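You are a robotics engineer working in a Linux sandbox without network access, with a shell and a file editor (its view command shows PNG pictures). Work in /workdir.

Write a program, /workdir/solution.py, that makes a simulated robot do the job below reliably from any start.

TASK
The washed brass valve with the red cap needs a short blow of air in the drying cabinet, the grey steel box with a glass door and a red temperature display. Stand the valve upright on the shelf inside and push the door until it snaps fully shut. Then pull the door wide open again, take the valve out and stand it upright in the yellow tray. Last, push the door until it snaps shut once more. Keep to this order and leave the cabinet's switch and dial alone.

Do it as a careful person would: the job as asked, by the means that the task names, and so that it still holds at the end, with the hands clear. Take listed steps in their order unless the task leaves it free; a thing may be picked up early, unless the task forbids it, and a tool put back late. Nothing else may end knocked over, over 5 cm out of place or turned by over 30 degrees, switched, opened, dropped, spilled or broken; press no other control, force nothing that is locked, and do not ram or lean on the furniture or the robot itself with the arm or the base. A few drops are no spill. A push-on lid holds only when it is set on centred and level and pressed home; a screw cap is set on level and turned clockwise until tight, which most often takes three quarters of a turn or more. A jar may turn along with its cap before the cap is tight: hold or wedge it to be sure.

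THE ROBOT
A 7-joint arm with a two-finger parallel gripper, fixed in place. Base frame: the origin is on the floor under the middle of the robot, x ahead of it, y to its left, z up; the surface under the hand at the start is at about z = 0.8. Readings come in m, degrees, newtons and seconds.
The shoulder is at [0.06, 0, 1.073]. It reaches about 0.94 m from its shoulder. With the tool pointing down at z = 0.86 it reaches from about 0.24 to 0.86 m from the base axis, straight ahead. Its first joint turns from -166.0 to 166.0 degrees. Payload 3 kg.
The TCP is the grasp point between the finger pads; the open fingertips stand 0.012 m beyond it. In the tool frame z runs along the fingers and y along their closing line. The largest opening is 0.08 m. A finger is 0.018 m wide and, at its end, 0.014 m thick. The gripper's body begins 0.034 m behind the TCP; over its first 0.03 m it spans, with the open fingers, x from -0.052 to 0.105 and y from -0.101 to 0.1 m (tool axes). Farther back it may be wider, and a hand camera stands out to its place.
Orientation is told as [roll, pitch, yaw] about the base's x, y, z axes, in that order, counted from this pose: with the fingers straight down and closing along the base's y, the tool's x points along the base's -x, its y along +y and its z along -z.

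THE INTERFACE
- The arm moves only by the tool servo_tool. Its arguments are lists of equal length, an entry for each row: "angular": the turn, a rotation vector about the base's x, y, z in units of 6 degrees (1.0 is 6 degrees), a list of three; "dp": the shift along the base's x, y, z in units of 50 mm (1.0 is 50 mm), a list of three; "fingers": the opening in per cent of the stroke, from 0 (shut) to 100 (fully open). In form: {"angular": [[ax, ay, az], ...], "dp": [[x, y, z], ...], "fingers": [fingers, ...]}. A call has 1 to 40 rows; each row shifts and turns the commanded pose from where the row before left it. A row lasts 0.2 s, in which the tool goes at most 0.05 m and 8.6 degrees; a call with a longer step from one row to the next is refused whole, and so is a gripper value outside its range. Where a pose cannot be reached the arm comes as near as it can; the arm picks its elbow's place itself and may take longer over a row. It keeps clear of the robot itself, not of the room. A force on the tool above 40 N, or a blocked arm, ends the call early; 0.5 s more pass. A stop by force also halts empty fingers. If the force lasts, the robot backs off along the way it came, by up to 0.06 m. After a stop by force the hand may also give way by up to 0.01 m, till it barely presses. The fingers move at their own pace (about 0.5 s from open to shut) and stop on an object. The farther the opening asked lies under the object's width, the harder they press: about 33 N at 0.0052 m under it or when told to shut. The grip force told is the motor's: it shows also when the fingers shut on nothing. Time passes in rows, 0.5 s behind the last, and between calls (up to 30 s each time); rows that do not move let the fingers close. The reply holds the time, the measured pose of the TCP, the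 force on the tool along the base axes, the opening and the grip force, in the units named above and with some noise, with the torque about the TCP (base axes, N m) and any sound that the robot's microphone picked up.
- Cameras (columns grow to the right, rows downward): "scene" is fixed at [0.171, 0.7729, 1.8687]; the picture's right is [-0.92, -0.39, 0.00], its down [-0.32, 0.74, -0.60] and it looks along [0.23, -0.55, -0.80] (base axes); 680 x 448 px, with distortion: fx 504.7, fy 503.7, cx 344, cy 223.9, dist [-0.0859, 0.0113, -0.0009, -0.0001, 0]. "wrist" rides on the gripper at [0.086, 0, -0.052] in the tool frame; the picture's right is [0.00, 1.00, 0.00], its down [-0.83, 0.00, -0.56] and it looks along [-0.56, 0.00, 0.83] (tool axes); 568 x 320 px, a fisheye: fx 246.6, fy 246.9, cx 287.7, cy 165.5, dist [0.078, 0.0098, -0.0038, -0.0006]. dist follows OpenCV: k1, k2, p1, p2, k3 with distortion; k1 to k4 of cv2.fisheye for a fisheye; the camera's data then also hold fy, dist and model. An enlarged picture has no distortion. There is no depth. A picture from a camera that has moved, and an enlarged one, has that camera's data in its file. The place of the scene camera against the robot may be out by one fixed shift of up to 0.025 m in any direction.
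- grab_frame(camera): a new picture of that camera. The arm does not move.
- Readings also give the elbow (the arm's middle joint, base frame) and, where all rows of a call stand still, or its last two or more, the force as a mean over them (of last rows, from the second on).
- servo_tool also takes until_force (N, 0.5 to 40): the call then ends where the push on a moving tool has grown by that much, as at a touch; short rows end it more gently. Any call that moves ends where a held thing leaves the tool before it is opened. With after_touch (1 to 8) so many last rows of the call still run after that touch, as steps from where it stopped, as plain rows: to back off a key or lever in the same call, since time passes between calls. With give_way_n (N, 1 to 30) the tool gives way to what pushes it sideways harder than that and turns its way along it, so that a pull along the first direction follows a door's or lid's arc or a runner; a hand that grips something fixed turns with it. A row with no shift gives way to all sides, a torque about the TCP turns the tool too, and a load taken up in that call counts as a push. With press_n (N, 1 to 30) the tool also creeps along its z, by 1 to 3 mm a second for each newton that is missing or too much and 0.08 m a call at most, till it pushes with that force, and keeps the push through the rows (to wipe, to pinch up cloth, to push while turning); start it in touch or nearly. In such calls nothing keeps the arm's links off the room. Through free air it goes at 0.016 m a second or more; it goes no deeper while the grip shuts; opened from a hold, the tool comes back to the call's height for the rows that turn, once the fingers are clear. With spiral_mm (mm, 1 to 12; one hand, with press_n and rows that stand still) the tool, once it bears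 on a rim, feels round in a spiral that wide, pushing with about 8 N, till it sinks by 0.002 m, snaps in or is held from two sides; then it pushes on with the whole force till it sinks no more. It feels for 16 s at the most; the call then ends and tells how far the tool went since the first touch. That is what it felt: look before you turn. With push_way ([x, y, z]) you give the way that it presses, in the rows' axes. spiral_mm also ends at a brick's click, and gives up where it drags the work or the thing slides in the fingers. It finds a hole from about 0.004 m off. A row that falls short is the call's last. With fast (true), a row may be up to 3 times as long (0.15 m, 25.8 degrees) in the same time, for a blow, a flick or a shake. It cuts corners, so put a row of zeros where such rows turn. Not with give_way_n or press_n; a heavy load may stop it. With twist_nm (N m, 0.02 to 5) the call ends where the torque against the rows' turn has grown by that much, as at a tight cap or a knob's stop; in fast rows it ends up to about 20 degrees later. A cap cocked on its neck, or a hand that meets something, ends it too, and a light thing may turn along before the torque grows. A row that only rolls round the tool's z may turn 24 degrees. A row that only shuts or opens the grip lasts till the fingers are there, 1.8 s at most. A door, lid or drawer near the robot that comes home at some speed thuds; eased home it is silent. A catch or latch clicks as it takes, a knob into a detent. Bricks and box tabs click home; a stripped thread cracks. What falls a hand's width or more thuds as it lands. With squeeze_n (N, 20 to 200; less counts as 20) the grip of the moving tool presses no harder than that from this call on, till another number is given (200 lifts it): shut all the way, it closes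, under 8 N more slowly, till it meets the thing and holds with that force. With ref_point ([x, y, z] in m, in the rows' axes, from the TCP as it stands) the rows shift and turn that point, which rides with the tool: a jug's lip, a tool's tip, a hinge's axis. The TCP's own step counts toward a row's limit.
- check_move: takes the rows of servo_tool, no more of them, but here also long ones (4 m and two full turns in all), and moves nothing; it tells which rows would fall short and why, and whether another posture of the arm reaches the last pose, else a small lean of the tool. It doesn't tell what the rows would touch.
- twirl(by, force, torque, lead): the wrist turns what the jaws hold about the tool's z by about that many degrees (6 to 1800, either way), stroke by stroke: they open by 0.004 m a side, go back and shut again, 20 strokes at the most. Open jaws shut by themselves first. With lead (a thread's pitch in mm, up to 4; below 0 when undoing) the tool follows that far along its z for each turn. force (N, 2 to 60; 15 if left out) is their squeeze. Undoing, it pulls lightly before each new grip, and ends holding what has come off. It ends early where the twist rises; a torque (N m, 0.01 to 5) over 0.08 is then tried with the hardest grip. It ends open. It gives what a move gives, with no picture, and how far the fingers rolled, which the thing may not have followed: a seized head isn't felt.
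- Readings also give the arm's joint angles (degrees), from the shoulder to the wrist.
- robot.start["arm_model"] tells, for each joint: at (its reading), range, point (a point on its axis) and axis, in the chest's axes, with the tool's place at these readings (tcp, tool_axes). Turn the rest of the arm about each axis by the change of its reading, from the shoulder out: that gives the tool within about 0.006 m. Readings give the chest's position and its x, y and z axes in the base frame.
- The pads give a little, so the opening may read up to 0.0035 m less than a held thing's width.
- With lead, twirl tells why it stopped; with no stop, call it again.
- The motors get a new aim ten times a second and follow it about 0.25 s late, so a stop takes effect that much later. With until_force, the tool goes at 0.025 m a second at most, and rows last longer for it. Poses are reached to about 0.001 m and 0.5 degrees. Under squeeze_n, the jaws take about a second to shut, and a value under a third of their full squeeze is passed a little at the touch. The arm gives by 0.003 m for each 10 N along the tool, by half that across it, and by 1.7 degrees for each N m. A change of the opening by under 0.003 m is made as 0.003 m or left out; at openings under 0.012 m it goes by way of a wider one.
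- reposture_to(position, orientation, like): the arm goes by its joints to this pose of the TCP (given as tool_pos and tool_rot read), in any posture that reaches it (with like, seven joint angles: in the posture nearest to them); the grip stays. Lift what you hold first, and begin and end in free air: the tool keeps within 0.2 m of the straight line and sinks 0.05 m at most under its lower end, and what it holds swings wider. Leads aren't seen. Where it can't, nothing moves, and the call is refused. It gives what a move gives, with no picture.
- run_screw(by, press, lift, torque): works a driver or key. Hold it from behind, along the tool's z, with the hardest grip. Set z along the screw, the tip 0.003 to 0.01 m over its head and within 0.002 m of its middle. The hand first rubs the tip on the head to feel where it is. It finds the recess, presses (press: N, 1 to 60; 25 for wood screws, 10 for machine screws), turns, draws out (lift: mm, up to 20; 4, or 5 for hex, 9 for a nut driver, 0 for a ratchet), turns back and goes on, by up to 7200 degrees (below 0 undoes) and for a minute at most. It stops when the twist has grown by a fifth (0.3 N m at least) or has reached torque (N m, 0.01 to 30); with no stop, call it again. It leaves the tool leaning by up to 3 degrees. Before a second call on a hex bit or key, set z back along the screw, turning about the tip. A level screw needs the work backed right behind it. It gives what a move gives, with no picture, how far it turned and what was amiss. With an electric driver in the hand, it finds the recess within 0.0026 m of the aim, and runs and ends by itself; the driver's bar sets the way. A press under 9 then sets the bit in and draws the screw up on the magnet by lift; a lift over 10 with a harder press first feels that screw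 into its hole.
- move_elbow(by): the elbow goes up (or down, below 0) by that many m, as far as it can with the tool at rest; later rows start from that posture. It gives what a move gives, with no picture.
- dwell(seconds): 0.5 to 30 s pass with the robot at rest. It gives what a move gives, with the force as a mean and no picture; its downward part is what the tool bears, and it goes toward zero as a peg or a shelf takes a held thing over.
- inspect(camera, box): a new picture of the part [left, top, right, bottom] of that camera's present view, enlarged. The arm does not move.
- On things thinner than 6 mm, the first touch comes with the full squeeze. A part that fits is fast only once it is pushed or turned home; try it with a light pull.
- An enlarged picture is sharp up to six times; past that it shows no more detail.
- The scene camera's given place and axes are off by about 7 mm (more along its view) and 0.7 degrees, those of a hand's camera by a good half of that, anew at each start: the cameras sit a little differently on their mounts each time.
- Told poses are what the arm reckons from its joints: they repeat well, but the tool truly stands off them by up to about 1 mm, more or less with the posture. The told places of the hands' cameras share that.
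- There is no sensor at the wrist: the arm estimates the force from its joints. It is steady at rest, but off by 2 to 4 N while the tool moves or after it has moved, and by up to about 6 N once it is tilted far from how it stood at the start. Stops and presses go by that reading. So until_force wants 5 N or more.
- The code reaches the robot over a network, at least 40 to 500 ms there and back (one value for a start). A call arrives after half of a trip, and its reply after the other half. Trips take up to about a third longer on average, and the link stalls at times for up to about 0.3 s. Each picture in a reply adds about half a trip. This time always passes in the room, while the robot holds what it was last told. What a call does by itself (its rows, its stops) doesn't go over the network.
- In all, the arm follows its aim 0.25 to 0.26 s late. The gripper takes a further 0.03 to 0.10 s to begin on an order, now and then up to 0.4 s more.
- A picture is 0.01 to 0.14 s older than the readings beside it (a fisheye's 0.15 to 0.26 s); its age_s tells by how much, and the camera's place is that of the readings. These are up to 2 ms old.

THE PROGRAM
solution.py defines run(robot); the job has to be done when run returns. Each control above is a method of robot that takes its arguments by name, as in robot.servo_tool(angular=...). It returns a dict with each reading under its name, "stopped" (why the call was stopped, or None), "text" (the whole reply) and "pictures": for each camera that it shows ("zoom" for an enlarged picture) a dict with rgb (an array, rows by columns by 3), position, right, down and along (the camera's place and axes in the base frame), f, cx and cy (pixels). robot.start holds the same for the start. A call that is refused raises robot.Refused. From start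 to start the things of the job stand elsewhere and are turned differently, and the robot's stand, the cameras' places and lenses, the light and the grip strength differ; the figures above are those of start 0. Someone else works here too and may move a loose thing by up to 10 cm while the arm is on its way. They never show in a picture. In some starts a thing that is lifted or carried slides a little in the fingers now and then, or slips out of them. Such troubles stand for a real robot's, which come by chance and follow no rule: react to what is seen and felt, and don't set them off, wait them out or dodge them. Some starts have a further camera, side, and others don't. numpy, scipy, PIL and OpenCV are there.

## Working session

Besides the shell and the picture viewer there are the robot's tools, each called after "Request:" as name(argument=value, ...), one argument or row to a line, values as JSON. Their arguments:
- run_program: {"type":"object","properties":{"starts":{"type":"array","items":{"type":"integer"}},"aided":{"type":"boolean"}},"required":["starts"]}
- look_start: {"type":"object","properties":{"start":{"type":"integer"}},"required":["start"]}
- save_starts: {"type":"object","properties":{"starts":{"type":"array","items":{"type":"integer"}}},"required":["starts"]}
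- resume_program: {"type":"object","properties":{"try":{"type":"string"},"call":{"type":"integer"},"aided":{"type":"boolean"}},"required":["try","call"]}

Start 0 reads:
t: 0.0
tool_pos: [0.3008, 0.3807, 1.1387]
tool_rot: [0.0, 0.0, 0.1]
ft_force: [0.0, 0.0, 0.0]
ft_torque: [0.0, 0.0, 0.0]
grip_width: 0.0801
grasp_force: 0.0
joint angles: [56.3, -19.3, 1.3, 129.2, 0.4, 70.2, 57.3]
elbow: [0.044, -0.0211, 1.3978]
chest position: [0.0001, 0.0001, 1.0731]
chest axes: [[1.0, 0.0, 0.0], [0.0, 1.0, 0.0], [0.0, 0.0, 1.0]]
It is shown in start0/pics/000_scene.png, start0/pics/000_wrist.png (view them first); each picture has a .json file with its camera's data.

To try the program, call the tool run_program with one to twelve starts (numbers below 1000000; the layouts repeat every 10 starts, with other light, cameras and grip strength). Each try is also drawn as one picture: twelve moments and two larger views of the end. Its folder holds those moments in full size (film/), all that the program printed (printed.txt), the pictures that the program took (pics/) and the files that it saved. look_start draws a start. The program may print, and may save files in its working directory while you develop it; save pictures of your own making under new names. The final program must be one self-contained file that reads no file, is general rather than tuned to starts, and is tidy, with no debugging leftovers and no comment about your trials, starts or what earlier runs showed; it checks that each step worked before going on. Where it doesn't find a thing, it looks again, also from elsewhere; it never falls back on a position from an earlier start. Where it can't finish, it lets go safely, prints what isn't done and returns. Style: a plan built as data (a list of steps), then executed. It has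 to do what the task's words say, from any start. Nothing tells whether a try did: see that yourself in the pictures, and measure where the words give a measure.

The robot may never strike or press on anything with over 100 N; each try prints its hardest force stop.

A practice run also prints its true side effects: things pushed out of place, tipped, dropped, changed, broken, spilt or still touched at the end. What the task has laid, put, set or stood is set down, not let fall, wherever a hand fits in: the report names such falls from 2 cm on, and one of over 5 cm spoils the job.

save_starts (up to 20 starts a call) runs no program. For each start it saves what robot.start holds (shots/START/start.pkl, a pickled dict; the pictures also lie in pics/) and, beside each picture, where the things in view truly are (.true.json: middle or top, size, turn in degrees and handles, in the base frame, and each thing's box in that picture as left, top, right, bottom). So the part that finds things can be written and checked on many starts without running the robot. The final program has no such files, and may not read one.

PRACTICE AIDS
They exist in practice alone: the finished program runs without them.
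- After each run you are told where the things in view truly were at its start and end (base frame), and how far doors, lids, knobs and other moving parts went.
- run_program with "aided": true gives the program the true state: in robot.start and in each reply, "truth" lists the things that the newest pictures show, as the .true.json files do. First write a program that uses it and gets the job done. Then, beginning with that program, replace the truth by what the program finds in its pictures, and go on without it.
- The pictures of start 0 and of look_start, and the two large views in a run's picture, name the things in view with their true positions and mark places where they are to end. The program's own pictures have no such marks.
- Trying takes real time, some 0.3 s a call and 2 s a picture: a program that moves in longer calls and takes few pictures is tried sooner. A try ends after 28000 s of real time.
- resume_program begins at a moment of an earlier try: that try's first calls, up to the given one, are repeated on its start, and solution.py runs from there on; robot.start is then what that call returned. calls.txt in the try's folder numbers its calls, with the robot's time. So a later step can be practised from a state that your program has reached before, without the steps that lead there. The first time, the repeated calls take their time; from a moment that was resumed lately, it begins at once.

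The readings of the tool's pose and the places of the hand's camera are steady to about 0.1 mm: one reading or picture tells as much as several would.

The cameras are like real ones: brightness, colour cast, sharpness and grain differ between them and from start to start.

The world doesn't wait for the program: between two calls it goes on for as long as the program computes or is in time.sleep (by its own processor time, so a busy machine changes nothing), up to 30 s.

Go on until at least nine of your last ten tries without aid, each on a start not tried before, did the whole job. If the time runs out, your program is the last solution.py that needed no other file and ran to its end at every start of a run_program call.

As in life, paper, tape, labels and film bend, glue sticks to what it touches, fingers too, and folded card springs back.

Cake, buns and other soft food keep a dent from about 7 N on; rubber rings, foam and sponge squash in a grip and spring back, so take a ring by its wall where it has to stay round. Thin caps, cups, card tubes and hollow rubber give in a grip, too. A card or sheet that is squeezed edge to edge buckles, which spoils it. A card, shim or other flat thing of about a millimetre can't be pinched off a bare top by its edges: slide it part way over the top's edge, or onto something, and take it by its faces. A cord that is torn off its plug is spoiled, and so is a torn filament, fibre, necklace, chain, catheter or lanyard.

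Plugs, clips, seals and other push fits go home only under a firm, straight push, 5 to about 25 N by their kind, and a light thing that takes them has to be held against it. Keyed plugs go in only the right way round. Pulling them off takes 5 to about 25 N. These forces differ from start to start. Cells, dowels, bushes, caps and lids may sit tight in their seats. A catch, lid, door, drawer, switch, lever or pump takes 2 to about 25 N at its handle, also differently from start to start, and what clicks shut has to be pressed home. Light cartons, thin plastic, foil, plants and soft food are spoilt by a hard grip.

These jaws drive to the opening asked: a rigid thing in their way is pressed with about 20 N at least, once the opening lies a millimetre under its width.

```bash
cd /workdir && ls -laR . | head -50 && cat start0/pics/*.json && nproc && free -g && python3 -c "import cv2, numpy, scipy; print(cv2.__version__, numpy.__version__, scipy.__version__)"; pip list 2>/dev/null
```

```text
.:
total 16
drwxr-xr-x  4 agent agent 4096 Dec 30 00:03 .
drwxr-xr-x 22 root  root  4096 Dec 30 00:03 ..
drwxr-xr-x  2 agent agent 4096 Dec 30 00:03 pics
drwxr-xr-x  3 agent agent 4096 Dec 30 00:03 start0

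./pics:
total 8
drwxr-xr-x 2 agent agent 4096 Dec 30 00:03 .
drwxr-xr-x 4 agent agent 4096 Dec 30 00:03 ..

./start0:
total 12
drwxr-xr-x 3 agent agent 4096 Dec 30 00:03 .
drwxr-xr-x 4 agent agent 4096 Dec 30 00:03 ..
drwxr-xr-x 2 agent agent 4096 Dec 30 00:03 pics

./start0/pics:
total 696
drwxr-xr-x 2 agent agent   4096 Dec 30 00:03 .
drwxr-xr-x 3 agent agent   4096 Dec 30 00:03 ..
-rw-r--r-- 1 agent agent    277 Jan  1  1970 000_scene.json
-rw-r--r-- 1 agent agent 427562 Jan  1  1970 000_scene.png
-rw-r--r-- 1 agent agent    269 Jan  1  1970 000_wrist.json
-rw-r--r-- 1 agent agent 262553 Jan  1  1970 000_wrist.png
{"position": [0.171, 0.7729, 1.8687], "right": [-0.9198, -0.3925, 0.0], "down": [-0.315, 0.7382, -0.5965], "along": [0.2341, -0.5486, -0.8026], "f": 504.7, "cx": 344.0, "cy": 223.9, "fy": 503.7, "dist": [-0.0859, 0.0113, -0.0009, -0.0001, 0], "model": "radial", "age_s": 0.083}{"position": [0.214, 0.3804, 1.1908], "right": [-0.001, 1.0, 0.0003], "down": [0.8267, 0.0007, 0.5627], "along": [0.5627, 0.0008, -0.8267], "f": 246.6, "cx": 287.7, "cy": 165.5, "fy": 246.9, "dist": [0.078, 0.0098, -0.0038, -0.0006], "model": "fisheye", "age_s": 0.189}2
               total        used        free      shared  buff/cache   available
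Mem:               3           0           3           0           0           3
Swap:              0           0           0
4.12.0 2.3.5 1.16.1
```

View /workdir/start0/pics/000_scene.png

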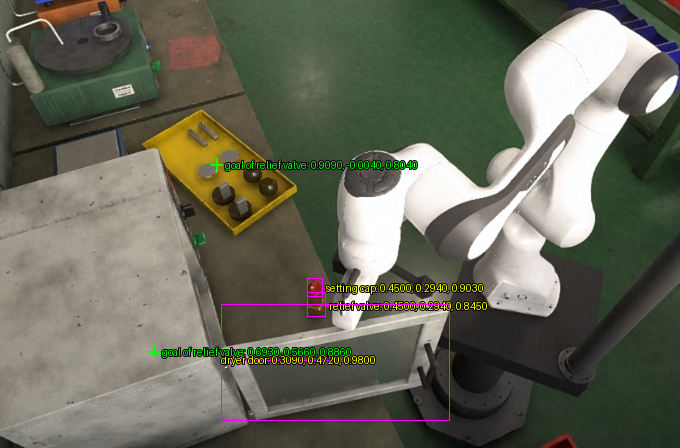

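View /workdir/start0/pics/000_wrist.png

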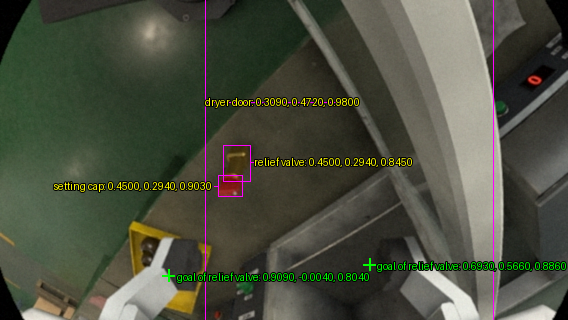

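Request:
save_starts(
  starts=[0,1,2,3,4,5,6,7,8,9,10,11,12,13,14,15,16,17,18,19],
)

```text
shots/0: start.pkl, pics/000_scene.true.json, pics/000_wrist.true.json
shots/1: start.pkl, pics/000_scene.true.json, pics/000_wrist.true.json, pics/000_side.true.json
shots/2: start.pkl, pics/000_scene.true.json, pics/000_wrist.true.json, pics/000_side.true.json
shots/3: start.pkl, pics/000_scene.true.json, pics/000_wrist.true.json, pics/000_side.true.json
shots/4: start.pkl, pics/000_scene.true.json, pics/000_wrist.true.json, pics/000_side.true.json
shots/5: start.pkl, pics/000_scene.true.json, pics/000_wrist.true.json, pics/000_side.true.json
shots/6: start.pkl, pics/000_scene.true.json, pics/000_wrist.true.json, pics/000_side.true.json
shots/7: start.pkl, pics/000_scene.true.json, pics/000_wrist.true.json
shots/8: start.pkl, pics/000_scene.true.json, pics/000_wrist.true.json, pics/000_side.true.json
shots/9: start.pkl, pics/000_scene.true.json, pics/000_wrist.true.json, pics/000_side.true.json
shots/10: start.pkl, pics/000_scene.true.json, pics/000_wrist.true.json
shots/11: start.pkl, pics/000_scene.true.json, pics/000_wrist.true.json, pics/000_side.true.json
shots/12: start.pkl, pics/000_scene.true.json, pics/000_wrist.true.json, pics/000_side.true.json
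shots/13: start.pkl, pics/000_scene.true.json, pics/000_wrist.true.json, pics/000_side.true.json
shots/14: start.pkl, pics/000_scene.true.json, pics/000_wrist.true.json, pics/000_side.true.json
shots/15: start.pkl, pics/000_scene.true.json, pics/000_wrist.true.json, pics/000_side.true.json
shots/16: start.pkl, pics/000_scene.true.json, pics/000_wrist.true.json, pics/000_side.true.json
shots/17: start.pkl, pics/000_scene.true.json, pics/000_wrist.true.json
shots/18: start.pkl, pics/000_scene.true.json, pics/000_wrist.true.json, pics/000_side.true.json
shots/19: start.pkl, pics/000_scene.true.json, pics/000_wrist.true.json, pics/000_side.true.json
```

```bash
cd /workdir && ls -R shots/1 && cat shots/0/pics/*.true.json && echo && cat shots/1/pics/*.json && python3 -c "
import pickle
d=pickle.load(open('shots/1/start.pkl','rb'))
for k,v in d.items():
    if k=='pictures':
        for c,p in v.items():
            print(c,{a:(b if a!='rgb' else b.shape) for a,b in p.items()})
    else: print(k,':',v)
"
```

```text
shots/1:
pics
start.pkl

shots/1/pics:
000_scene.json
000_scene.png
000_scene.true.json
000_side.json
000_side.png
000_side.true.json
000_wrist.json
000_wrist.png
000_wrist.true.json
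{"time_s": 0.0, "things": [{"name": "relief valve", "centre": [0.45, 0.294, 0.845], "size": [0.034, 0.034, 0.09], "yaw": 5.0, "tilt": 0, "foot_top_z": [0.8, 0.89], "box": [307, 292, 325, 316]}, {"name": "drying shelf", "top": [0.693, 0.566, 0.886], "size": [0.28, 0.24], "yaw": -45.0}, {"name": "dryer door", "centre": [0.309, 0.472, 0.98], "handles": [[0.154, 0.422, 0.98]], "moves": "turns", "axis": [0.0, 0.0, -1.0], "pivot": [0.455, 0.582, 0.805], "now": 100.0, "shut_open": [0.0, 110.0], "box": [221, 304, 449, 420]}, {"name": "stripped parts tray", "top": [0.909, -0.004, 0.804], "size": [0.444, 0.204], "yaw": -22.0}, {"name": "setting cap", "centre": [0.45, 0.294, 0.903], "handles": [[0.45, 0.294, 0.91]], "moves": "turns", "axis": [0.0, 0.0, -1.0], "pivot": [0.45, 0.294, 0.89], "now": 0.0, "shut_open": [0.0, 180.0], "box": [307, 278, 322, 296]}]}{"time_s": 0.0, "things": [{"name": "relief valve", "centre": [0.45, 0.294, 0.845], "size": [0.034, 0.034, 0.09], "yaw": 5.0, "tilt": 0, "foot_top_z": [0.8, 0.89], "box": [223, 145, 250, 181]}, {"name": "drying shelf", "top": [0.693, 0.566, 0.886], "size": [0.28, 0.24], "yaw": -45.0}, {"name": "dryer door", "centre": [0.309, 0.472, 0.98], "handles": [[0.154, 0.422, 0.98]], "moves": "turns", "axis": [0.0, 0.0, -1.0], "pivot": [0.455, 0.582, 0.805], "now": 100.0, "shut_open": [0.0, 110.0], "box": [205, -141, 493, 346]}, {"name": "stripped parts tray", "top": [0.909, -0.004, 0.804], "size": [0.444, 0.204], "yaw": -22.0}, {"name": "setting cap", "centre": [0.45, 0.294, 0.903], "handles": [[0.45, 0.294, 0.91]], "moves": "turns", "axis": [0.0, 0.0, -1.0], "pivot": [0.45, 0.294, 0.89], "now": 0.0, "shut_open": [0.0, 180.0], "box": [218, 175, 242, 196]}]}
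{"position": [0.5194, 0.8934, 1.741], "right": [-0.9976, 0.0695, 0.0], "down": [0.0427, 0.6138, -0.7883], "along": [-0.0548, -0.7864, -0.6152], "f": 555.8, "cx": 344.0, "cy": 223.9, "fy": 554.7, "dist": [-0.0859, 0.0113, -0.0009, -0.0001, 0], "model": "radial", "age_s": 0.053}{"time_s": 0.0, "things": [{"name": "relief valve", "centre": [0.507, -0.067, 0.845], "size": [0.034, 0.034, 0.09], "yaw": -131.0, "tilt": 0, "foot_top_z": [0.8, 0.89], "box": [314, 260, 332, 291]}, {"name": "dryer door", "centre": [0.684, 0.115, 0.98], "handles": [[0.634, 0.27, 0.98]], "moves": "turns", "axis": [0.0, 0.0, -1.0], "pivot": [0.794, -0.031, 0.805], "now": 100.0, "shut_open": [0.0, 110.0], "box": [175, 175, 294, 402]}, {"name": "stripped parts tray", "top": [0.289, -0.39, 0.804], "size": [0.444, 0.204], "yaw": -135.0}, {"name": "setting cap", "centre": [0.507, -0.067, 0.903], "handles": [[0.507, -0.067, 0.91]], "moves": "turns", "axis": [0.0, 0.0, -1.0], "pivot": [0.507, -0.067, 0.89], "now": 0.0, "shut_open": [0.0, 180.0], "box": [315, 246, 330, 262]}, {"name": "dryer heat dial", "centre": [0.496, -0.335, 1.01], "handles": [[0.491, -0.33, 1.01]], "moves": "turns", "axis": [0.71, -0.71, 0.0], "pivot": [0.505, -0.344, 1.01], "now": 0.0, "shut_open": [0.0, 120.0], "box": [314, 147, 327, 162]}, {"name": "used valve ball", "centre": [0.381, -0.227, 0.826], "size": [0.054, 0.054, 0.044], "yaw": 45.0, "tilt": 0, "foot_top_z": [0.804, 0.847], "box": [358, 224, 379, 244]}, {"name": "fan switch", "centre": [0.496, -0.335, 0.9], "handles": [[0.491, -0.33, 0.9]], "moves": "turns", "axis": [0.71, -0.71, 0.0], "pivot": [0.505, -0.344, 0.9], "now": 90.0, "shut_open": [0.0, 90.0], "box": [315, 181, 330, 195]}]}{"position": [0.8068, 0.0377, 2.2604], "right": [-0.2371, 0.9715, 0.0], "down": [0.9118, 0.2225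, -0.3452], "along": [-0.3353, -0.0818, -0.9385], "f": 583.9, "cx": 372.0, "cy": 238.3, "fy": 584.7, "dist": [-0.0941, 0.0142, 0.0011, 0.0002, 0], "model": "radial", "age_s": 0.034}{"time_s": 0.0, "things": [{"name": "relief valve", "centre": [0.507, -0.067, 0.845], "size": [0.034, 0.034, 0.09], "yaw": -131.0, "tilt": 0, "foot_top_z": [0.8, 0.89], "box": [348, 307, 366, 323]}, {"name": "dryer door", "centre": [0.684, 0.115, 0.98], "handles": [[0.634, 0.27, 0.98]], "moves": "turns", "axis": [0.0, 0.0, -1.0], "pivot": [0.794, -0.031, 0.805], "now": 100.0, "shut_open": [0.0, 110.0], "box": [332, 347, 510, 432]}, {"name": "stripped parts tray", "top": [0.289, -0.39, 0.804], "size": [0.444, 0.204], "yaw": -135.0}, {"name": "setting cap", "centre": [0.507, -0.067, 0.903], "handles": [[0.507, -0.067, 0.91]], "moves": "turns", "axis": [0.0, 0.0, -1.0], "pivot": [0.507, -0.067, 0.89], "now": 0.0, "shut_open": [0.0, 180.0], "box": [349, 300, 363, 314]}, {"name": "dryer heat dial", "centre": [0.496, -0.335, 1.01], "handles": [[0.491, -0.33, 1.01]], "moves": "turns", "axis": [0.71, -0.71, 0.0], "pivot": [0.505, -0.344, 1.01], "now": 0.0, "shut_open": [0.0, 120.0], "box": [234, 257, 250, 272]}, {"name": "used valve ball", "centre": [0.381, -0.227, 0.826], "size": [0.054, 0.054, 0.044], "yaw": 45.0, "tilt": 0, "foot_top_z": [0.804, 0.847], "box": [298, 243, 319, 264]}, {"name": "fan switch", "centre": [0.496, -0.335, 0.9], "handles": [[0.491, -0.33, 0.9]], "moves": "turns", "axis": [0.71, -0.71, 0.0], "pivot": [0.505, -0.344, 0.9], "now": 90.0, "shut_open": [0.0, 90.0], "box": [244, 268, 260, 286]}]}{"position": [0.313, -0.0066, 1.2371], "right": [0.0008, 1.0, -0.0006], "down": [0.8272, -0.0003, 0.5619], "along": [0.5619, -0.0009, -0.8272], "f": 246.6, "cx": 287.7, "cy": 165.5, "fy":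 246.9, "dist": [0.078, 0.0098, -0.0038, -0.0006], "model": "fisheye", "age_s": 0.199}{"time_s": 0.0, "things": [{"name": "relief valve", "centre": [0.507, -0.067, 0.845], "size": [0.034, 0.034, 0.09], "yaw": -131.0, "tilt": 0, "foot_top_z": [0.8, 0.89], "box": [242, 111, 267, 141]}, {"name": "dryer door", "centre": [0.684, 0.115, 0.98], "handles": [[0.634, 0.27, 0.98]], "moves": "turns", "axis": [0.0, 0.0, -1.0], "pivot": [0.794, -0.031, 0.805], "now": 100.0, "shut_open": [0.0, 110.0], "box": [266, 154, 514, 345]}, {"name": "stripped parts tray", "top": [0.289, -0.39, 0.804], "size": [0.444, 0.204], "yaw": -135.0}, {"name": "setting cap", "centre": [0.507, -0.067, 0.903], "handles": [[0.507, -0.067, 0.91]], "moves": "turns", "axis": [0.0, 0.0, -1.0], "pivot": [0.507, -0.067, 0.89], "now": 0.0, "shut_open": [0.0, 180.0], "box": [238, 135, 259, 160]}, {"name": "dryer heat dial", "centre": [0.496, -0.335, 1.01], "handles": [[0.491, -0.33, 1.01]], "moves": "turns", "axis": [0.71, -0.71, 0.0], "pivot": [0.505, -0.344, 1.01], "now": 0.0, "shut_open": [0.0, 120.0], "box": [55, 167, 79, 195]}, {"name": "used valve ball", "centre": [0.381, -0.227, 0.826], "size": [0.054, 0.054, 0.044], "yaw": 45.0, "tilt": 0, "foot_top_z": [0.804, 0.847], "box": [143, 46, 178, 81]}, {"name": "fan switch", "centre": [0.496, -0.335, 0.9], "handles": [[0.491, -0.33, 0.9]], "moves": "turns", "axis": [0.71, -0.71, 0.0], "pivot": [0.505, -0.344, 0.9], "now": 90.0, "shut_open": [0.0, 90.0], "box": [95, 131, 117, 154]}]}stopped : None
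text : t: 0.0
tool_pos: [0.4, -0.0069, 1.185]
tool_rot: [0.0, 0.0, 0.0]
ft_force: [0.0, 0.0, 0.0]
ft_torque: [0.0, 0.0, 0.0]
grip_width: 0.08
grasp_force: 0.1
joint angles: [0.2, -40.0, -0.9, 138.6, -0.6, 81.4, -0.5]
elbow: [-0.08, -0.002, 1.3678]
chest position: [-0.0001, 0.0, 1.0729]
chest axes: [[1.0, -0.0002, 0.0], [0.0002, 1.0, 0.0], [0.0, 0.0, 1.0]]
t : 0.0
tool_pos : [0.4, -0.0069, 1.185]
tool_rot : [0.0, 0.0, 0.0]
ft_force : [0.0, 0.0, 0.0]
ft_torque : [0.0, 0.0, 0.0]
grip_width : 0.08
grasp_force : 0.1
joint angles : [0.2, -40.0, -0.9, 138.6, -0.6, 81.4, -0.5]
elbow : [-0.08, -0.002, 1.3678]
chest position : [-0.0001, 0.0, 1.0729]
chest axes : [[1.0, -0.0002, 0.0], [0.0002, 1.0, 0.0], [0.0, 0.0, 1.0]]
scene {'position': array([0.5194, 0.8934, 1.741 ]), 'right': array([-0.9976,  0.0695,  0.    ]), 'down': array([ 0.0427,  0.6138, -0.7883]), 'along': array([-0.0548, -0.7864, -0.6152]), 'f': 555.8, 'cx': 344.0, 'cy': 223.9, 'fy': 554.7, 'dist': array([-0.0859,  0.0113, -0.0009, -0.0001,  0.    ]), 'model': 'radial', 'age_s': 0.053, 'rgb': (448, 680, 3)}
wrist {'position': array([ 0.313 , -0.0066,  1.2371]), 'right': array([ 8.e-04,  1.e+00, -6.e-04]), 'down': array([ 8.272e-01, -3.000e-04,  5.619e-01]), 'along': array([ 0.5619, -0.0009, -0.8272]), 'f': 246.6, 'cx': 287.7, 'cy': 165.5, 'fy': 246.9, 'dist': array([ 0.078 ,  0.0098, -0.0038, -0.0006]), 'model': 'fisheye', 'age_s': 0.199, 'rgb': (320, 568, 3)}
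side {'position': array([0.8068, 0.0377, 2.2604]), 'right': array([-0.2371,  0.9715,  0.    ]), 'down': array([ 0.9118,  0.2225, -0.3452]), 'along': array([-0.3353, -0.0818, -0.9385]), 'f': 583.9, 'cx': 372.0, 'cy': 238.3, 'fy': 584.7, 'dist': array([-0.0941,  0.0142,  0.0011,  0.0002,  0.    ]), 'model': 'radial', 'age_s': 0.034, 'rgb': (464, 744, 3)}
arm_model : {'at': [0.16, -40.03, -0.95, 138.62, -0.64, 81.4, -0.51], 'range': [[-164.0, 164.0], [-99.0, 99.0], [-164.0, 164.0], [6.0, 174.0], [-164.0, 164.0], [-33.0, 179.0], [-209.0, 119.0]], 'point': [[0.06, 0.0, 0.0], [0.06, 0.0, 0.0], [-0.1433, -0.0006, 0.242], [-0.0801, -0.0018, 0.295], [0.3119, -0.0059, 0.3192], [0.3119, -0.0059, 0.3192], [0.3999, -0.0066, 0.2122]], 'axis': [[0.0, 0.0, 1.0], [-0.0028, 1.0, 0.0], [-0.6432, -0.0018, 0.7657], [0.0099, 0.9999, 0.0107], [0.9887, -0.0082, -0.1495], [0.0082, 1.0, -0.0003], [0.0001, -0.0003, -1.0]], 'slides': [False, False, False, False, False, False, False], 'tcp': [0.3999, -0.0067, 0.1122], 'tool_axes': [[-1.0, -0.0007, -0.0001], [-0.0007, 1.0, -0.0003], [0.0001, -0.0003, -1.0]]}
```

```bash
cd /workdir && mkdir -p tmp && cat > tmp/mont.py <<'E'
import cv2, numpy as np, sys
def mont(ims, cols, w=None, labels=None):
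    H=max(i.shape[0] for i in ims); W=max(i.shape[1] for i in ims)
    rows=(len(ims)+cols-1)//cols
    out=np.zeros((rows*H,cols*W,3),np.uint8)
    for k,i in enumerate(ims):
        r,c=divmod(k,cols)
        out[r*H:r*H+i.shape[0],c*W:c*W+i.shape[1]]=i
        if labels: cv2.putText(out,str(labels[k]),(c*W+5,r*H+20),0,0.6,(0,255,255),2)
    if w: out=cv2.resize(out,(w,int(out.shape[0]*w/out.shape[1])),interpolation=cv2.INTER_AREA)
    return out
if __name__=='__main__':
    cv2.imwrite(sys.argv[1],mont([cv2.imread(f) for f in sys.argv[3:]],int(sys.argv[2]),labels=[f[-28:] for f in sys.argv[3:]]))
E
python3 tmp/mont.py tmp/a.png 3 shots/{0,1,2,3,4,5}/pics/000_scene.png; python3 tmp/mont.py tmp/b.png 3 shots/{6,7,8,9,10,11}/pics/000_scene.png;  python3 tmp/mont.py tmp/c.png 3 shots/{0,1,2,3,4,5,6,7,8,9,10,11}/pics/000_wrist.png
python3 - <<'E'
import json,glob,pickle
for s in range(20):
    th={}
    for f in glob.glob(f'shots/{s}/pics/*.true.json'):
        for t in json.load(open(f))['things']: th[t['name']]=t
    d=pickle.load(open(f'shots/{s}/start.pkl','rb'))
    print(s,d['tool_pos'],d['tool_rot'],d['chest position'], 'scene',d['pictures']['scene']['position'])
    if s<11:
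      for n,t in th.items():
        print('   ',n,{k:v for k,v in t.items() if k not in('name','box','moves','shut_open','tilt')})
E
```

```text
0 [0.3008, 0.3807, 1.1387] [0.0, 0.0, 0.1] [0.0001, 0.0001, 1.0731] scene [0.171  0.7729 1.8687]
    relief valve {'centre': [0.45, 0.294, 0.845], 'size': [0.034, 0.034, 0.09], 'yaw': 5.0, 'foot_top_z': [0.8, 0.89]}
    drying shelf {'top': [0.693, 0.566, 0.886], 'size': [0.28, 0.24], 'yaw': -45.0}
    dryer door {'centre': [0.309, 0.472, 0.98], 'handles': [[0.154, 0.422, 0.98]], 'axis': [0.0, 0.0, -1.0], 'pivot': [0.455, 0.582, 0.805], 'now': 100.0}
    stripped parts tray {'top': [0.909, -0.004, 0.804], 'size': [0.444, 0.204], 'yaw': -22.0}
    setting cap {'centre': [0.45, 0.294, 0.903], 'handles': [[0.45, 0.294, 0.91]], 'axis': [0.0, 0.0, -1.0], 'pivot': [0.45, 0.294, 0.89], 'now': 0.0}
1 [0.4, -0.0069, 1.185] [0.0, 0.0, 0.0] [-0.0001, 0.0, 1.0729] scene [0.5194 0.8934 1.741 ]
    relief valve {'centre': [0.507, -0.067, 0.845], 'size': [0.034, 0.034, 0.09], 'yaw': -131.0, 'foot_top_z': [0.8, 0.89]}
    dryer door {'centre': [0.684, 0.115, 0.98], 'handles': [[0.634, 0.27, 0.98]], 'axis': [0.0, 0.0, -1.0], 'pivot': [0.794, -0.031, 0.805], 'now': 100.0}
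    stripped parts tray {'top': [0.289, -0.39, 0.804], 'size': [0.444, 0.204], 'yaw': -135.0}
    setting cap {'centre': [0.507, -0.067, 0.903], 'handles': [[0.507, -0.067, 0.91]], 'axis': [0.0, 0.0, -1.0], 'pivot': [0.507, -0.067, 0.89], 'now': 0.0}
    dryer heat dial {'centre': [0.496, -0.335, 1.01], 'handles': [[0.491, -0.33, 1.01]], 'axis': [0.71, -0.71, 0.0], 'pivot': [0.505, -0.344, 1.01], 'now': 0.0}
    used valve ball {'centre': [0.381, -0.227, 0.826], 'size': [0.054, 0.054, 0.044], 'yaw': 45.0, 'foot_top_z': [0.804, 0.847]}
    fan switch {'centre': [0.496, -0.335, 0.9], 'handles': [[0.491, -0.33, 0.9]], 'axis': [0.71, -0.71, 0.0], 'pivot': [0.505, -0.344, 0.9], 'now': 90.0}
2 [0.3906, 0.3332, 1.1473] [0.0, 0.0, 0.0] [0.0001, 0.0001, 1.0729] scene [0.2838 1.0015 1.7859]
    relief valve {'centre': [0.383, 0.363, 0.845], 'size': [0.034, 0.034, 0.09], 'yaw': -142.0, 'foot_top_z': [0.8, 0.89]}
    drying shelf {'top': [0.622, 0.636, 0.886], 'size': [0.28, 0.24], 'yaw': -45.0}
    dryer door {'centre': [0.238, 0.543, 0.98], 'handles': [[0.084, 0.492, 0.98]], 'axis': [0.0, 0.0, -1.0], 'pivot': [0.384, 0.653, 0.805], 'now': 100.0}
    stripped parts tray {'top': [0.82, 0.033, 0.804], 'size': [0.444, 0.204], 'yaw': 150.0}
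    setting cap {'centre': [0.383, 0.363, 0.903], 'handles': [[0.383, 0.363, 0.91]], 'axis': [0.0, 0.0, -1.0], 'pivot': [0.383, 0.363, 0.89], 'now': 0.0}
    dryer heat dial {'centre': [0.688, 0.355, 1.01], 'handles': [[0.683, 0.349, 1.01]], 'axis': [0.71, 0.71, 0.0], 'pivot': [0.697, 0.363, 1.01], 'now': 0.0}
    fan switch {'centre': [0.688, 0.355, 0.9], 'handles': [[0.683, 0.349, 0.9]], 'axis': [0.71, 0.71, 0.0], 'pivot': [0.697, 0.363, 0.9], 'now': 90.0}
3 [0.3345, -0.1873, 1.1591] [0.1, 0.0, 0.0] [0.0, -0.0, 1.0732] scene [0.1276 0.3203 1.7038]
    relief valve {'centre': [0.523, -0.112, 0.845], 'size': [0.034, 0.034, 0.09], 'yaw': -80.0, 'foot_top_z': [0.8, 0.89]}
    drying shelf {'top': [0.848, -0.34, 0.886], 'size': [0.28, 0.24], 'yaw': -135.0}
    dryer door {'centre': [0.755, 0.044, 0.98], 'handles': [[0.705, 0.199, 0.98]], 'axis': [0.0, 0.0, -1.0], 'pivot': [0.865, -0.101, 0.805], 'now': 100.0}
    stripped parts tray {'top': [0.284, -0.461, 0.804], 'size': [0.444, 0.204], 'yaw': 48.0}
    setting cap {'centre': [0.523, -0.112, 0.903], 'handles': [[0.523, -0.112, 0.91]], 'axis': [0.0, 0.0, -1.0], 'pivot': [0.523, -0.112, 0.89], 'now': 0.0}
    dryer heat dial {'centre': [0.567, -0.406, 1.01], 'handles': [[0.561, -0.4, 1.01]], 'axis': [0.71, -0.71, 0.0], 'pivot': [0.575, -0.414, 1.01], 'now': 0.0}
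    shaft key {'centre': [0.43, -0.404, 0.812], 'size': [0.09, 0.016, 0.016], 'yaw': 48.0, 'foot_top_z': [0.804, 0.82]}
    fan switch {'centre': [0.567, -0.406, 0.9], 'handles': [[0.561, -0.4, 0.9]], 'axis': [0.71, -0.71, 0.0], 'pivot': [0.575, -0.414, 0.9], 'now': 90.0}
    valve disc {'centre': [0.262, -0.441, 0.812], 'size': [0.054, 0.054, 0.016], 'yaw': -132.0, 'foot_top_z': [0.804, 0.82]}
4 [0.4045, 0.1305, 1.1989] [0.0, 0.0, 0.0] [0.0, -0.0001, 1.0731] scene [0.5555 0.6752 1.5075]
    relief valve {'centre': [0.578, -0.013, 0.845], 'size': [0.034, 0.034, 0.09], 'yaw': -167.0, 'foot_top_z': [0.8, 0.89]}
    drying shelf {'top': [0.813, -0.233, 0.886], 'size': [0.28, 0.24], 'yaw': -135.0}
    dryer door {'centre': [0.72, 0.15, 0.98], 'handles': [[0.669, 0.305, 0.98]], 'axis': [0.0, 0.0, -1.0], 'pivot': [0.829, 0.005, 0.805], 'now': 100.0}
    stripped parts tray {'top': [0.19, -0.407, 0.804], 'size': [0.444, 0.204], 'yaw': 39.0}
    setting cap {'centre': [0.578, -0.013, 0.903], 'handles': [[0.578, -0.013, 0.91]], 'axis': [0.0, 0.0, -1.0], 'pivot': [0.578, -0.013, 0.89], 'now': 0.0}
5 [0.3644, 0.2018, 1.1181] [0.0, 0.1, 0.0] [-0.0, -0.0, 1.0728] scene [0.5349 0.88   2.121 ]
    relief valve {'centre': [0.467, 0.111, 0.845], 'size': [0.034, 0.034, 0.09], 'yaw': 132.0, 'foot_top_z': [0.8, 0.89]}
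    drying shelf {'top': [0.74, 0.26, 0.886], 'size': [0.28, 0.24], 'yaw': -90.0}
    dryer door {'centre': [0.402, 0.465, 0.98], 'handles': [[0.257, 0.539, 0.98]], 'axis': [0.0, 0.0, -1.0], 'pivot': [0.583, 0.44, 0.805], 'now': 100.0}
    stripped parts tray {'top': [0.495, -0.398, 0.804], 'size': [0.444, 0.204], 'yaw': -55.0}
    setting cap {'centre': [0.467, 0.111, 0.903], 'handles': [[0.467, 0.111, 0.91]], 'axis': [0.0, 0.0, -1.0], 'pivot': [0.467, 0.111, 0.89], 'now': 0.0}
    dryer heat dial {'centre': [0.588, 0.014, 1.01], 'handles': [[0.58, 0.014, 1.01]], 'axis': [1.0, 0.0, 0.0], 'pivot': [0.6, 0.014, 1.01], 'now': 0.0}
    fan switch {'centre': [0.588, 0.014, 0.9], 'handles': [[0.58, 0.014, 0.9]], 'axis': [1.0, 0.0, 0.0], 'pivot': [0.6, 0.014, 0.9], 'now': 90.0}
6 [0.3115, 0.3088, 1.1373] [0.1, 0.0, 0.1] [0.0, -0.0001, 1.0731] scene [0.2985 1.0168 1.7266]
    relief valve {'centre': [0.512, 0.226, 0.845], 'size': [0.034, 0.034, 0.09], 'yaw': 24.0, 'foot_top_z': [0.8, 0.89]}
    drying shelf {'top': [0.693, 0.566, 0.886], 'size': [0.28, 0.24], 'yaw': -45.0}
    dryer door {'centre': [0.309, 0.472, 0.98], 'handles': [[0.154, 0.422, 0.98]], 'axis': [0.0, 0.0, -1.0], 'pivot': [0.455, 0.582, 0.805], 'now': 100.0}
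    stripped parts tray {'top': [0.92, -0.074, 0.804], 'size': [0.444, 0.204], 'yaw': 137.0}
    setting cap {'centre': [0.512, 0.226, 0.903], 'handles': [[0.512, 0.226, 0.91]], 'axis': [0.0, 0.0, -1.0], 'pivot': [0.512, 0.226, 0.89], 'now': 0.0}
7 [0.3242, 0.3777, 1.195] [0.0, 0.0, 0.0] [0.0, -0.0001, 1.0731] scene [-0.3013  0.5384  1.6157]
    relief valve {'centre': [0.302, 0.497, 0.845], 'size': [0.034, 0.034, 0.09], 'yaw': 129.0, 'foot_top_z': [0.8, 0.89]}
    drying shelf {'top': [0.622, 0.636, 0.886], 'size': [0.28, 0.24], 'yaw': -45.0}
    dryer door {'centre': [0.238, 0.543, 0.98], 'handles': [[0.084, 0.492, 0.98]], 'axis': [0.0, 0.0, -1.0], 'pivot': [0.384, 0.653, 0.805], 'now': 100.0}
    stripped parts tray {'top': [0.779, 0.094, 0.804], 'size': [0.444, 0.204], 'yaw': 141.0}
    setting cap {'centre': [0.302, 0.497, 0.903], 'handles': [[0.302, 0.497, 0.91]], 'axis': [0.0, 0.0, -1.0], 'pivot': [0.302, 0.497, 0.89], 'now': 0.0}
    dryer heat dial {'centre': [0.688, 0.355, 1.01], 'handles': [[0.683, 0.349, 1.01]], 'axis': [0.71, 0.71, 0.0], 'pivot': [0.697, 0.363, 1.01], 'now': 0.0}
8 [0.3944, 0.1146, 1.1178] [0.2, 0.1, 0.2] [0.0001, 0.0, 1.0731] scene [-0.3248  0.5692  2.1473]
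    relief valve {'centre': [0.488, 0.379, 0.845], 'size': [0.034, 0.034, 0.09], 'yaw': 102.0, 'foot_top_z': [0.8, 0.89]}
    drying shelf {'top': [0.622, 0.636, 0.886], 'size': [0.28, 0.24], 'yaw': -45.0}
    dryer door {'centre': [0.238, 0.543, 0.98], 'handles': [[0.084, 0.492, 0.98]], 'axis': [0.0, 0.0, -1.0], 'pivot': [0.384, 0.653, 0.805], 'now': 100.0}
    stripped parts tray {'top': [0.912, 0.003, 0.804], 'size': [0.444, 0.204], 'yaw': -56.0}
    setting cap {'centre': [0.488, 0.379, 0.903], 'handles': [[0.488, 0.379, 0.91]], 'axis': [0.0, 0.0, -1.0], 'pivot': [0.488, 0.379, 0.89], 'now': 0.0}
    dryer heat dial {'centre': [0.688, 0.355, 1.01], 'handles': [[0.683, 0.349, 1.01]], 'axis': [0.71, 0.71, 0.0], 'pivot': [0.697, 0.363, 1.01], 'now': 0.0}
    fan switch {'centre': [0.688, 0.355, 0.9], 'handles': [[0.683, 0.349, 0.9]], 'axis': [0.71, 0.71, 0.0], 'pivot': [0.697, 0.363, 0.9], 'now': 90.0}
9 [0.4322, 0.3439, 1.1372] [0.0, 0.0, 0.1] [-0.0001, 0.0, 1.073] scene [0.4934 0.7342 1.7489]
    relief valve {'centre': [0.371, 0.306, 0.845], 'size': [0.034, 0.034, 0.09], 'yaw': -135.0, 'foot_top_z': [0.8, 0.89]}
    drying shelf {'top': [0.74, 0.26, 0.886], 'size': [0.28, 0.24], 'yaw': -90.0}
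    dryer door {'centre': [0.402, 0.465, 0.98], 'handles': [[0.257, 0.539, 0.98]], 'axis': [0.0, 0.0, -1.0], 'pivot': [0.583, 0.44, 0.805], 'now': 100.0}
    stripped parts tray {'top': [0.494, -0.302, 0.804], 'size': [0.444, 0.204], 'yaw': -111.0}
    setting cap {'centre': [0.371, 0.306, 0.903], 'handles': [[0.371, 0.306, 0.91]], 'axis': [0.0, 0.0, -1.0], 'pivot': [0.371, 0.306, 0.89], 'now': 0.0}
    dryer heat dial {'centre': [0.588, 0.014, 1.01], 'handles': [[0.58, 0.014, 1.01]], 'axis': [1.0, 0.0, 0.0], 'pivot': [0.6, 0.014, 1.01], 'now': 0.0}
    fan switch {'centre': [0.588, 0.014, 0.9], 'handles': [[0.58, 0.014, 0.9]], 'axis': [1.0, 0.0, 0.0], 'pivot': [0.6, 0.014, 0.9], 'now': 90.0}
    bath start button {'centre': [0.6, 0.65, 0.86], 'handles': [[0.596, 0.65, 0.86]], 'axis': [1.0, 0.0, 0.0], 'now': -0.0}
10 [0.13, 0.4983, 1.1286] [0.0, 0.0, 0.0] [0.0003, -0.0002, 1.073] scene [ 0.2365 -0.4719  1.4742]
    relief valve {'centre': [0.45, 0.294, 0.845], 'size': [0.034, 0.034, 0.09], 'yaw': 5.0, 'foot_top_z': [0.8, 0.89]}
    drying shelf {'top': [0.693, 0.566, 0.886], 'size': [0.28, 0.24], 'yaw': -45.0}
    dryer door {'centre': [0.309, 0.472, 0.98], 'handles': [[0.154, 0.422, 0.98]], 'axis': [0.0, 0.0, -1.0], 'pivot': [0.455, 0.582, 0.805], 'now': 100.0}
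    stripped parts tray {'top': [0.909, -0.004, 0.804], 'size': [0.444, 0.204], 'yaw': -22.0}
    shop rag {'centre': [0.17, 0.67, 0.801], 'corners': [[0.038, 0.662, 0.801], [0.186, 0.536, 0.801], [0.315, 0.685, 0.801], [0.167, 0.809, 0.806]], 'top_z': 0.806, 'own_corners': [[0.315, 0.685, 0.801], [0.167, 0.809, 0.806], [0.038, 0.662, 0.801], [0.186, 0.536, 0.801]], 'lies_open': 1.0}
    bath start button {'centre': [0.319, 0.743, 0.86], 'handles': [[0.315, 0.74, 0.86]], 'axis': [0.71, 0.71, 0.0], 'now': -0.0}
    setting cap {'centre': [0.45, 0.294, 0.903], 'handles': [[0.45, 0.294, 0.91]], 'axis': [0.0, 0.0, -1.0], 'pivot': [0.45, 0.294, 0.89], 'now': 0.0}
11 [0.3746, 0.097, 1.146] [0.0, 0.0, 0.0] [0.0, 0.0002, 1.073] scene [0.6916 0.5398 1.5845]
12 [0.3968, 0.1331, 1.1671] [0.0, 0.0, 0.0] [-0.0, -0.0001, 1.073] scene [-0.3546  0.6633  2.0695]
13 [0.5254, -0.1075, 1.1127] [0.0, -0.1, -0.1] [0.0001, 0.0001, 1.0729] scene [0.0908 0.4706 1.5047]
14 [0.422, 0.3408, 1.145] [0.0, -0.1, 0.0] [-0.0001, -0.0, 1.0731] scene [-0.1506  0.4564  1.5275]
15 [0.5195, -0.0637, 1.1963] [0.0, 0.0, 0.0] [-0.0002, 0.0, 1.073] scene [0.0512 0.8138 1.5664]
16 [0.4125, -0.0107, 1.1217] [0.0, 0.0, 0.0] [-0.0, 0.0, 1.0728] scene [-0.2168  0.6398  1.6179]
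17 [0.3996, 0.095, 1.1946] [0.1, -0.1, -0.1] [-0.0, -0.0001, 1.0729] scene [-0.2269  0.5843  1.6906]
18 [0.2077, 0.4382, 1.1391] [-0.1, -0.1, 0.0] [0.0, -0.0001, 1.0732] scene [0.1377 0.7824 1.9105]
19 [0.2554, 0.4942, 1.2007] [0.0, 0.0, 0.0] [0.0001, -0.0, 1.0731] scene [0.7332 0.7928 2.1203]
```

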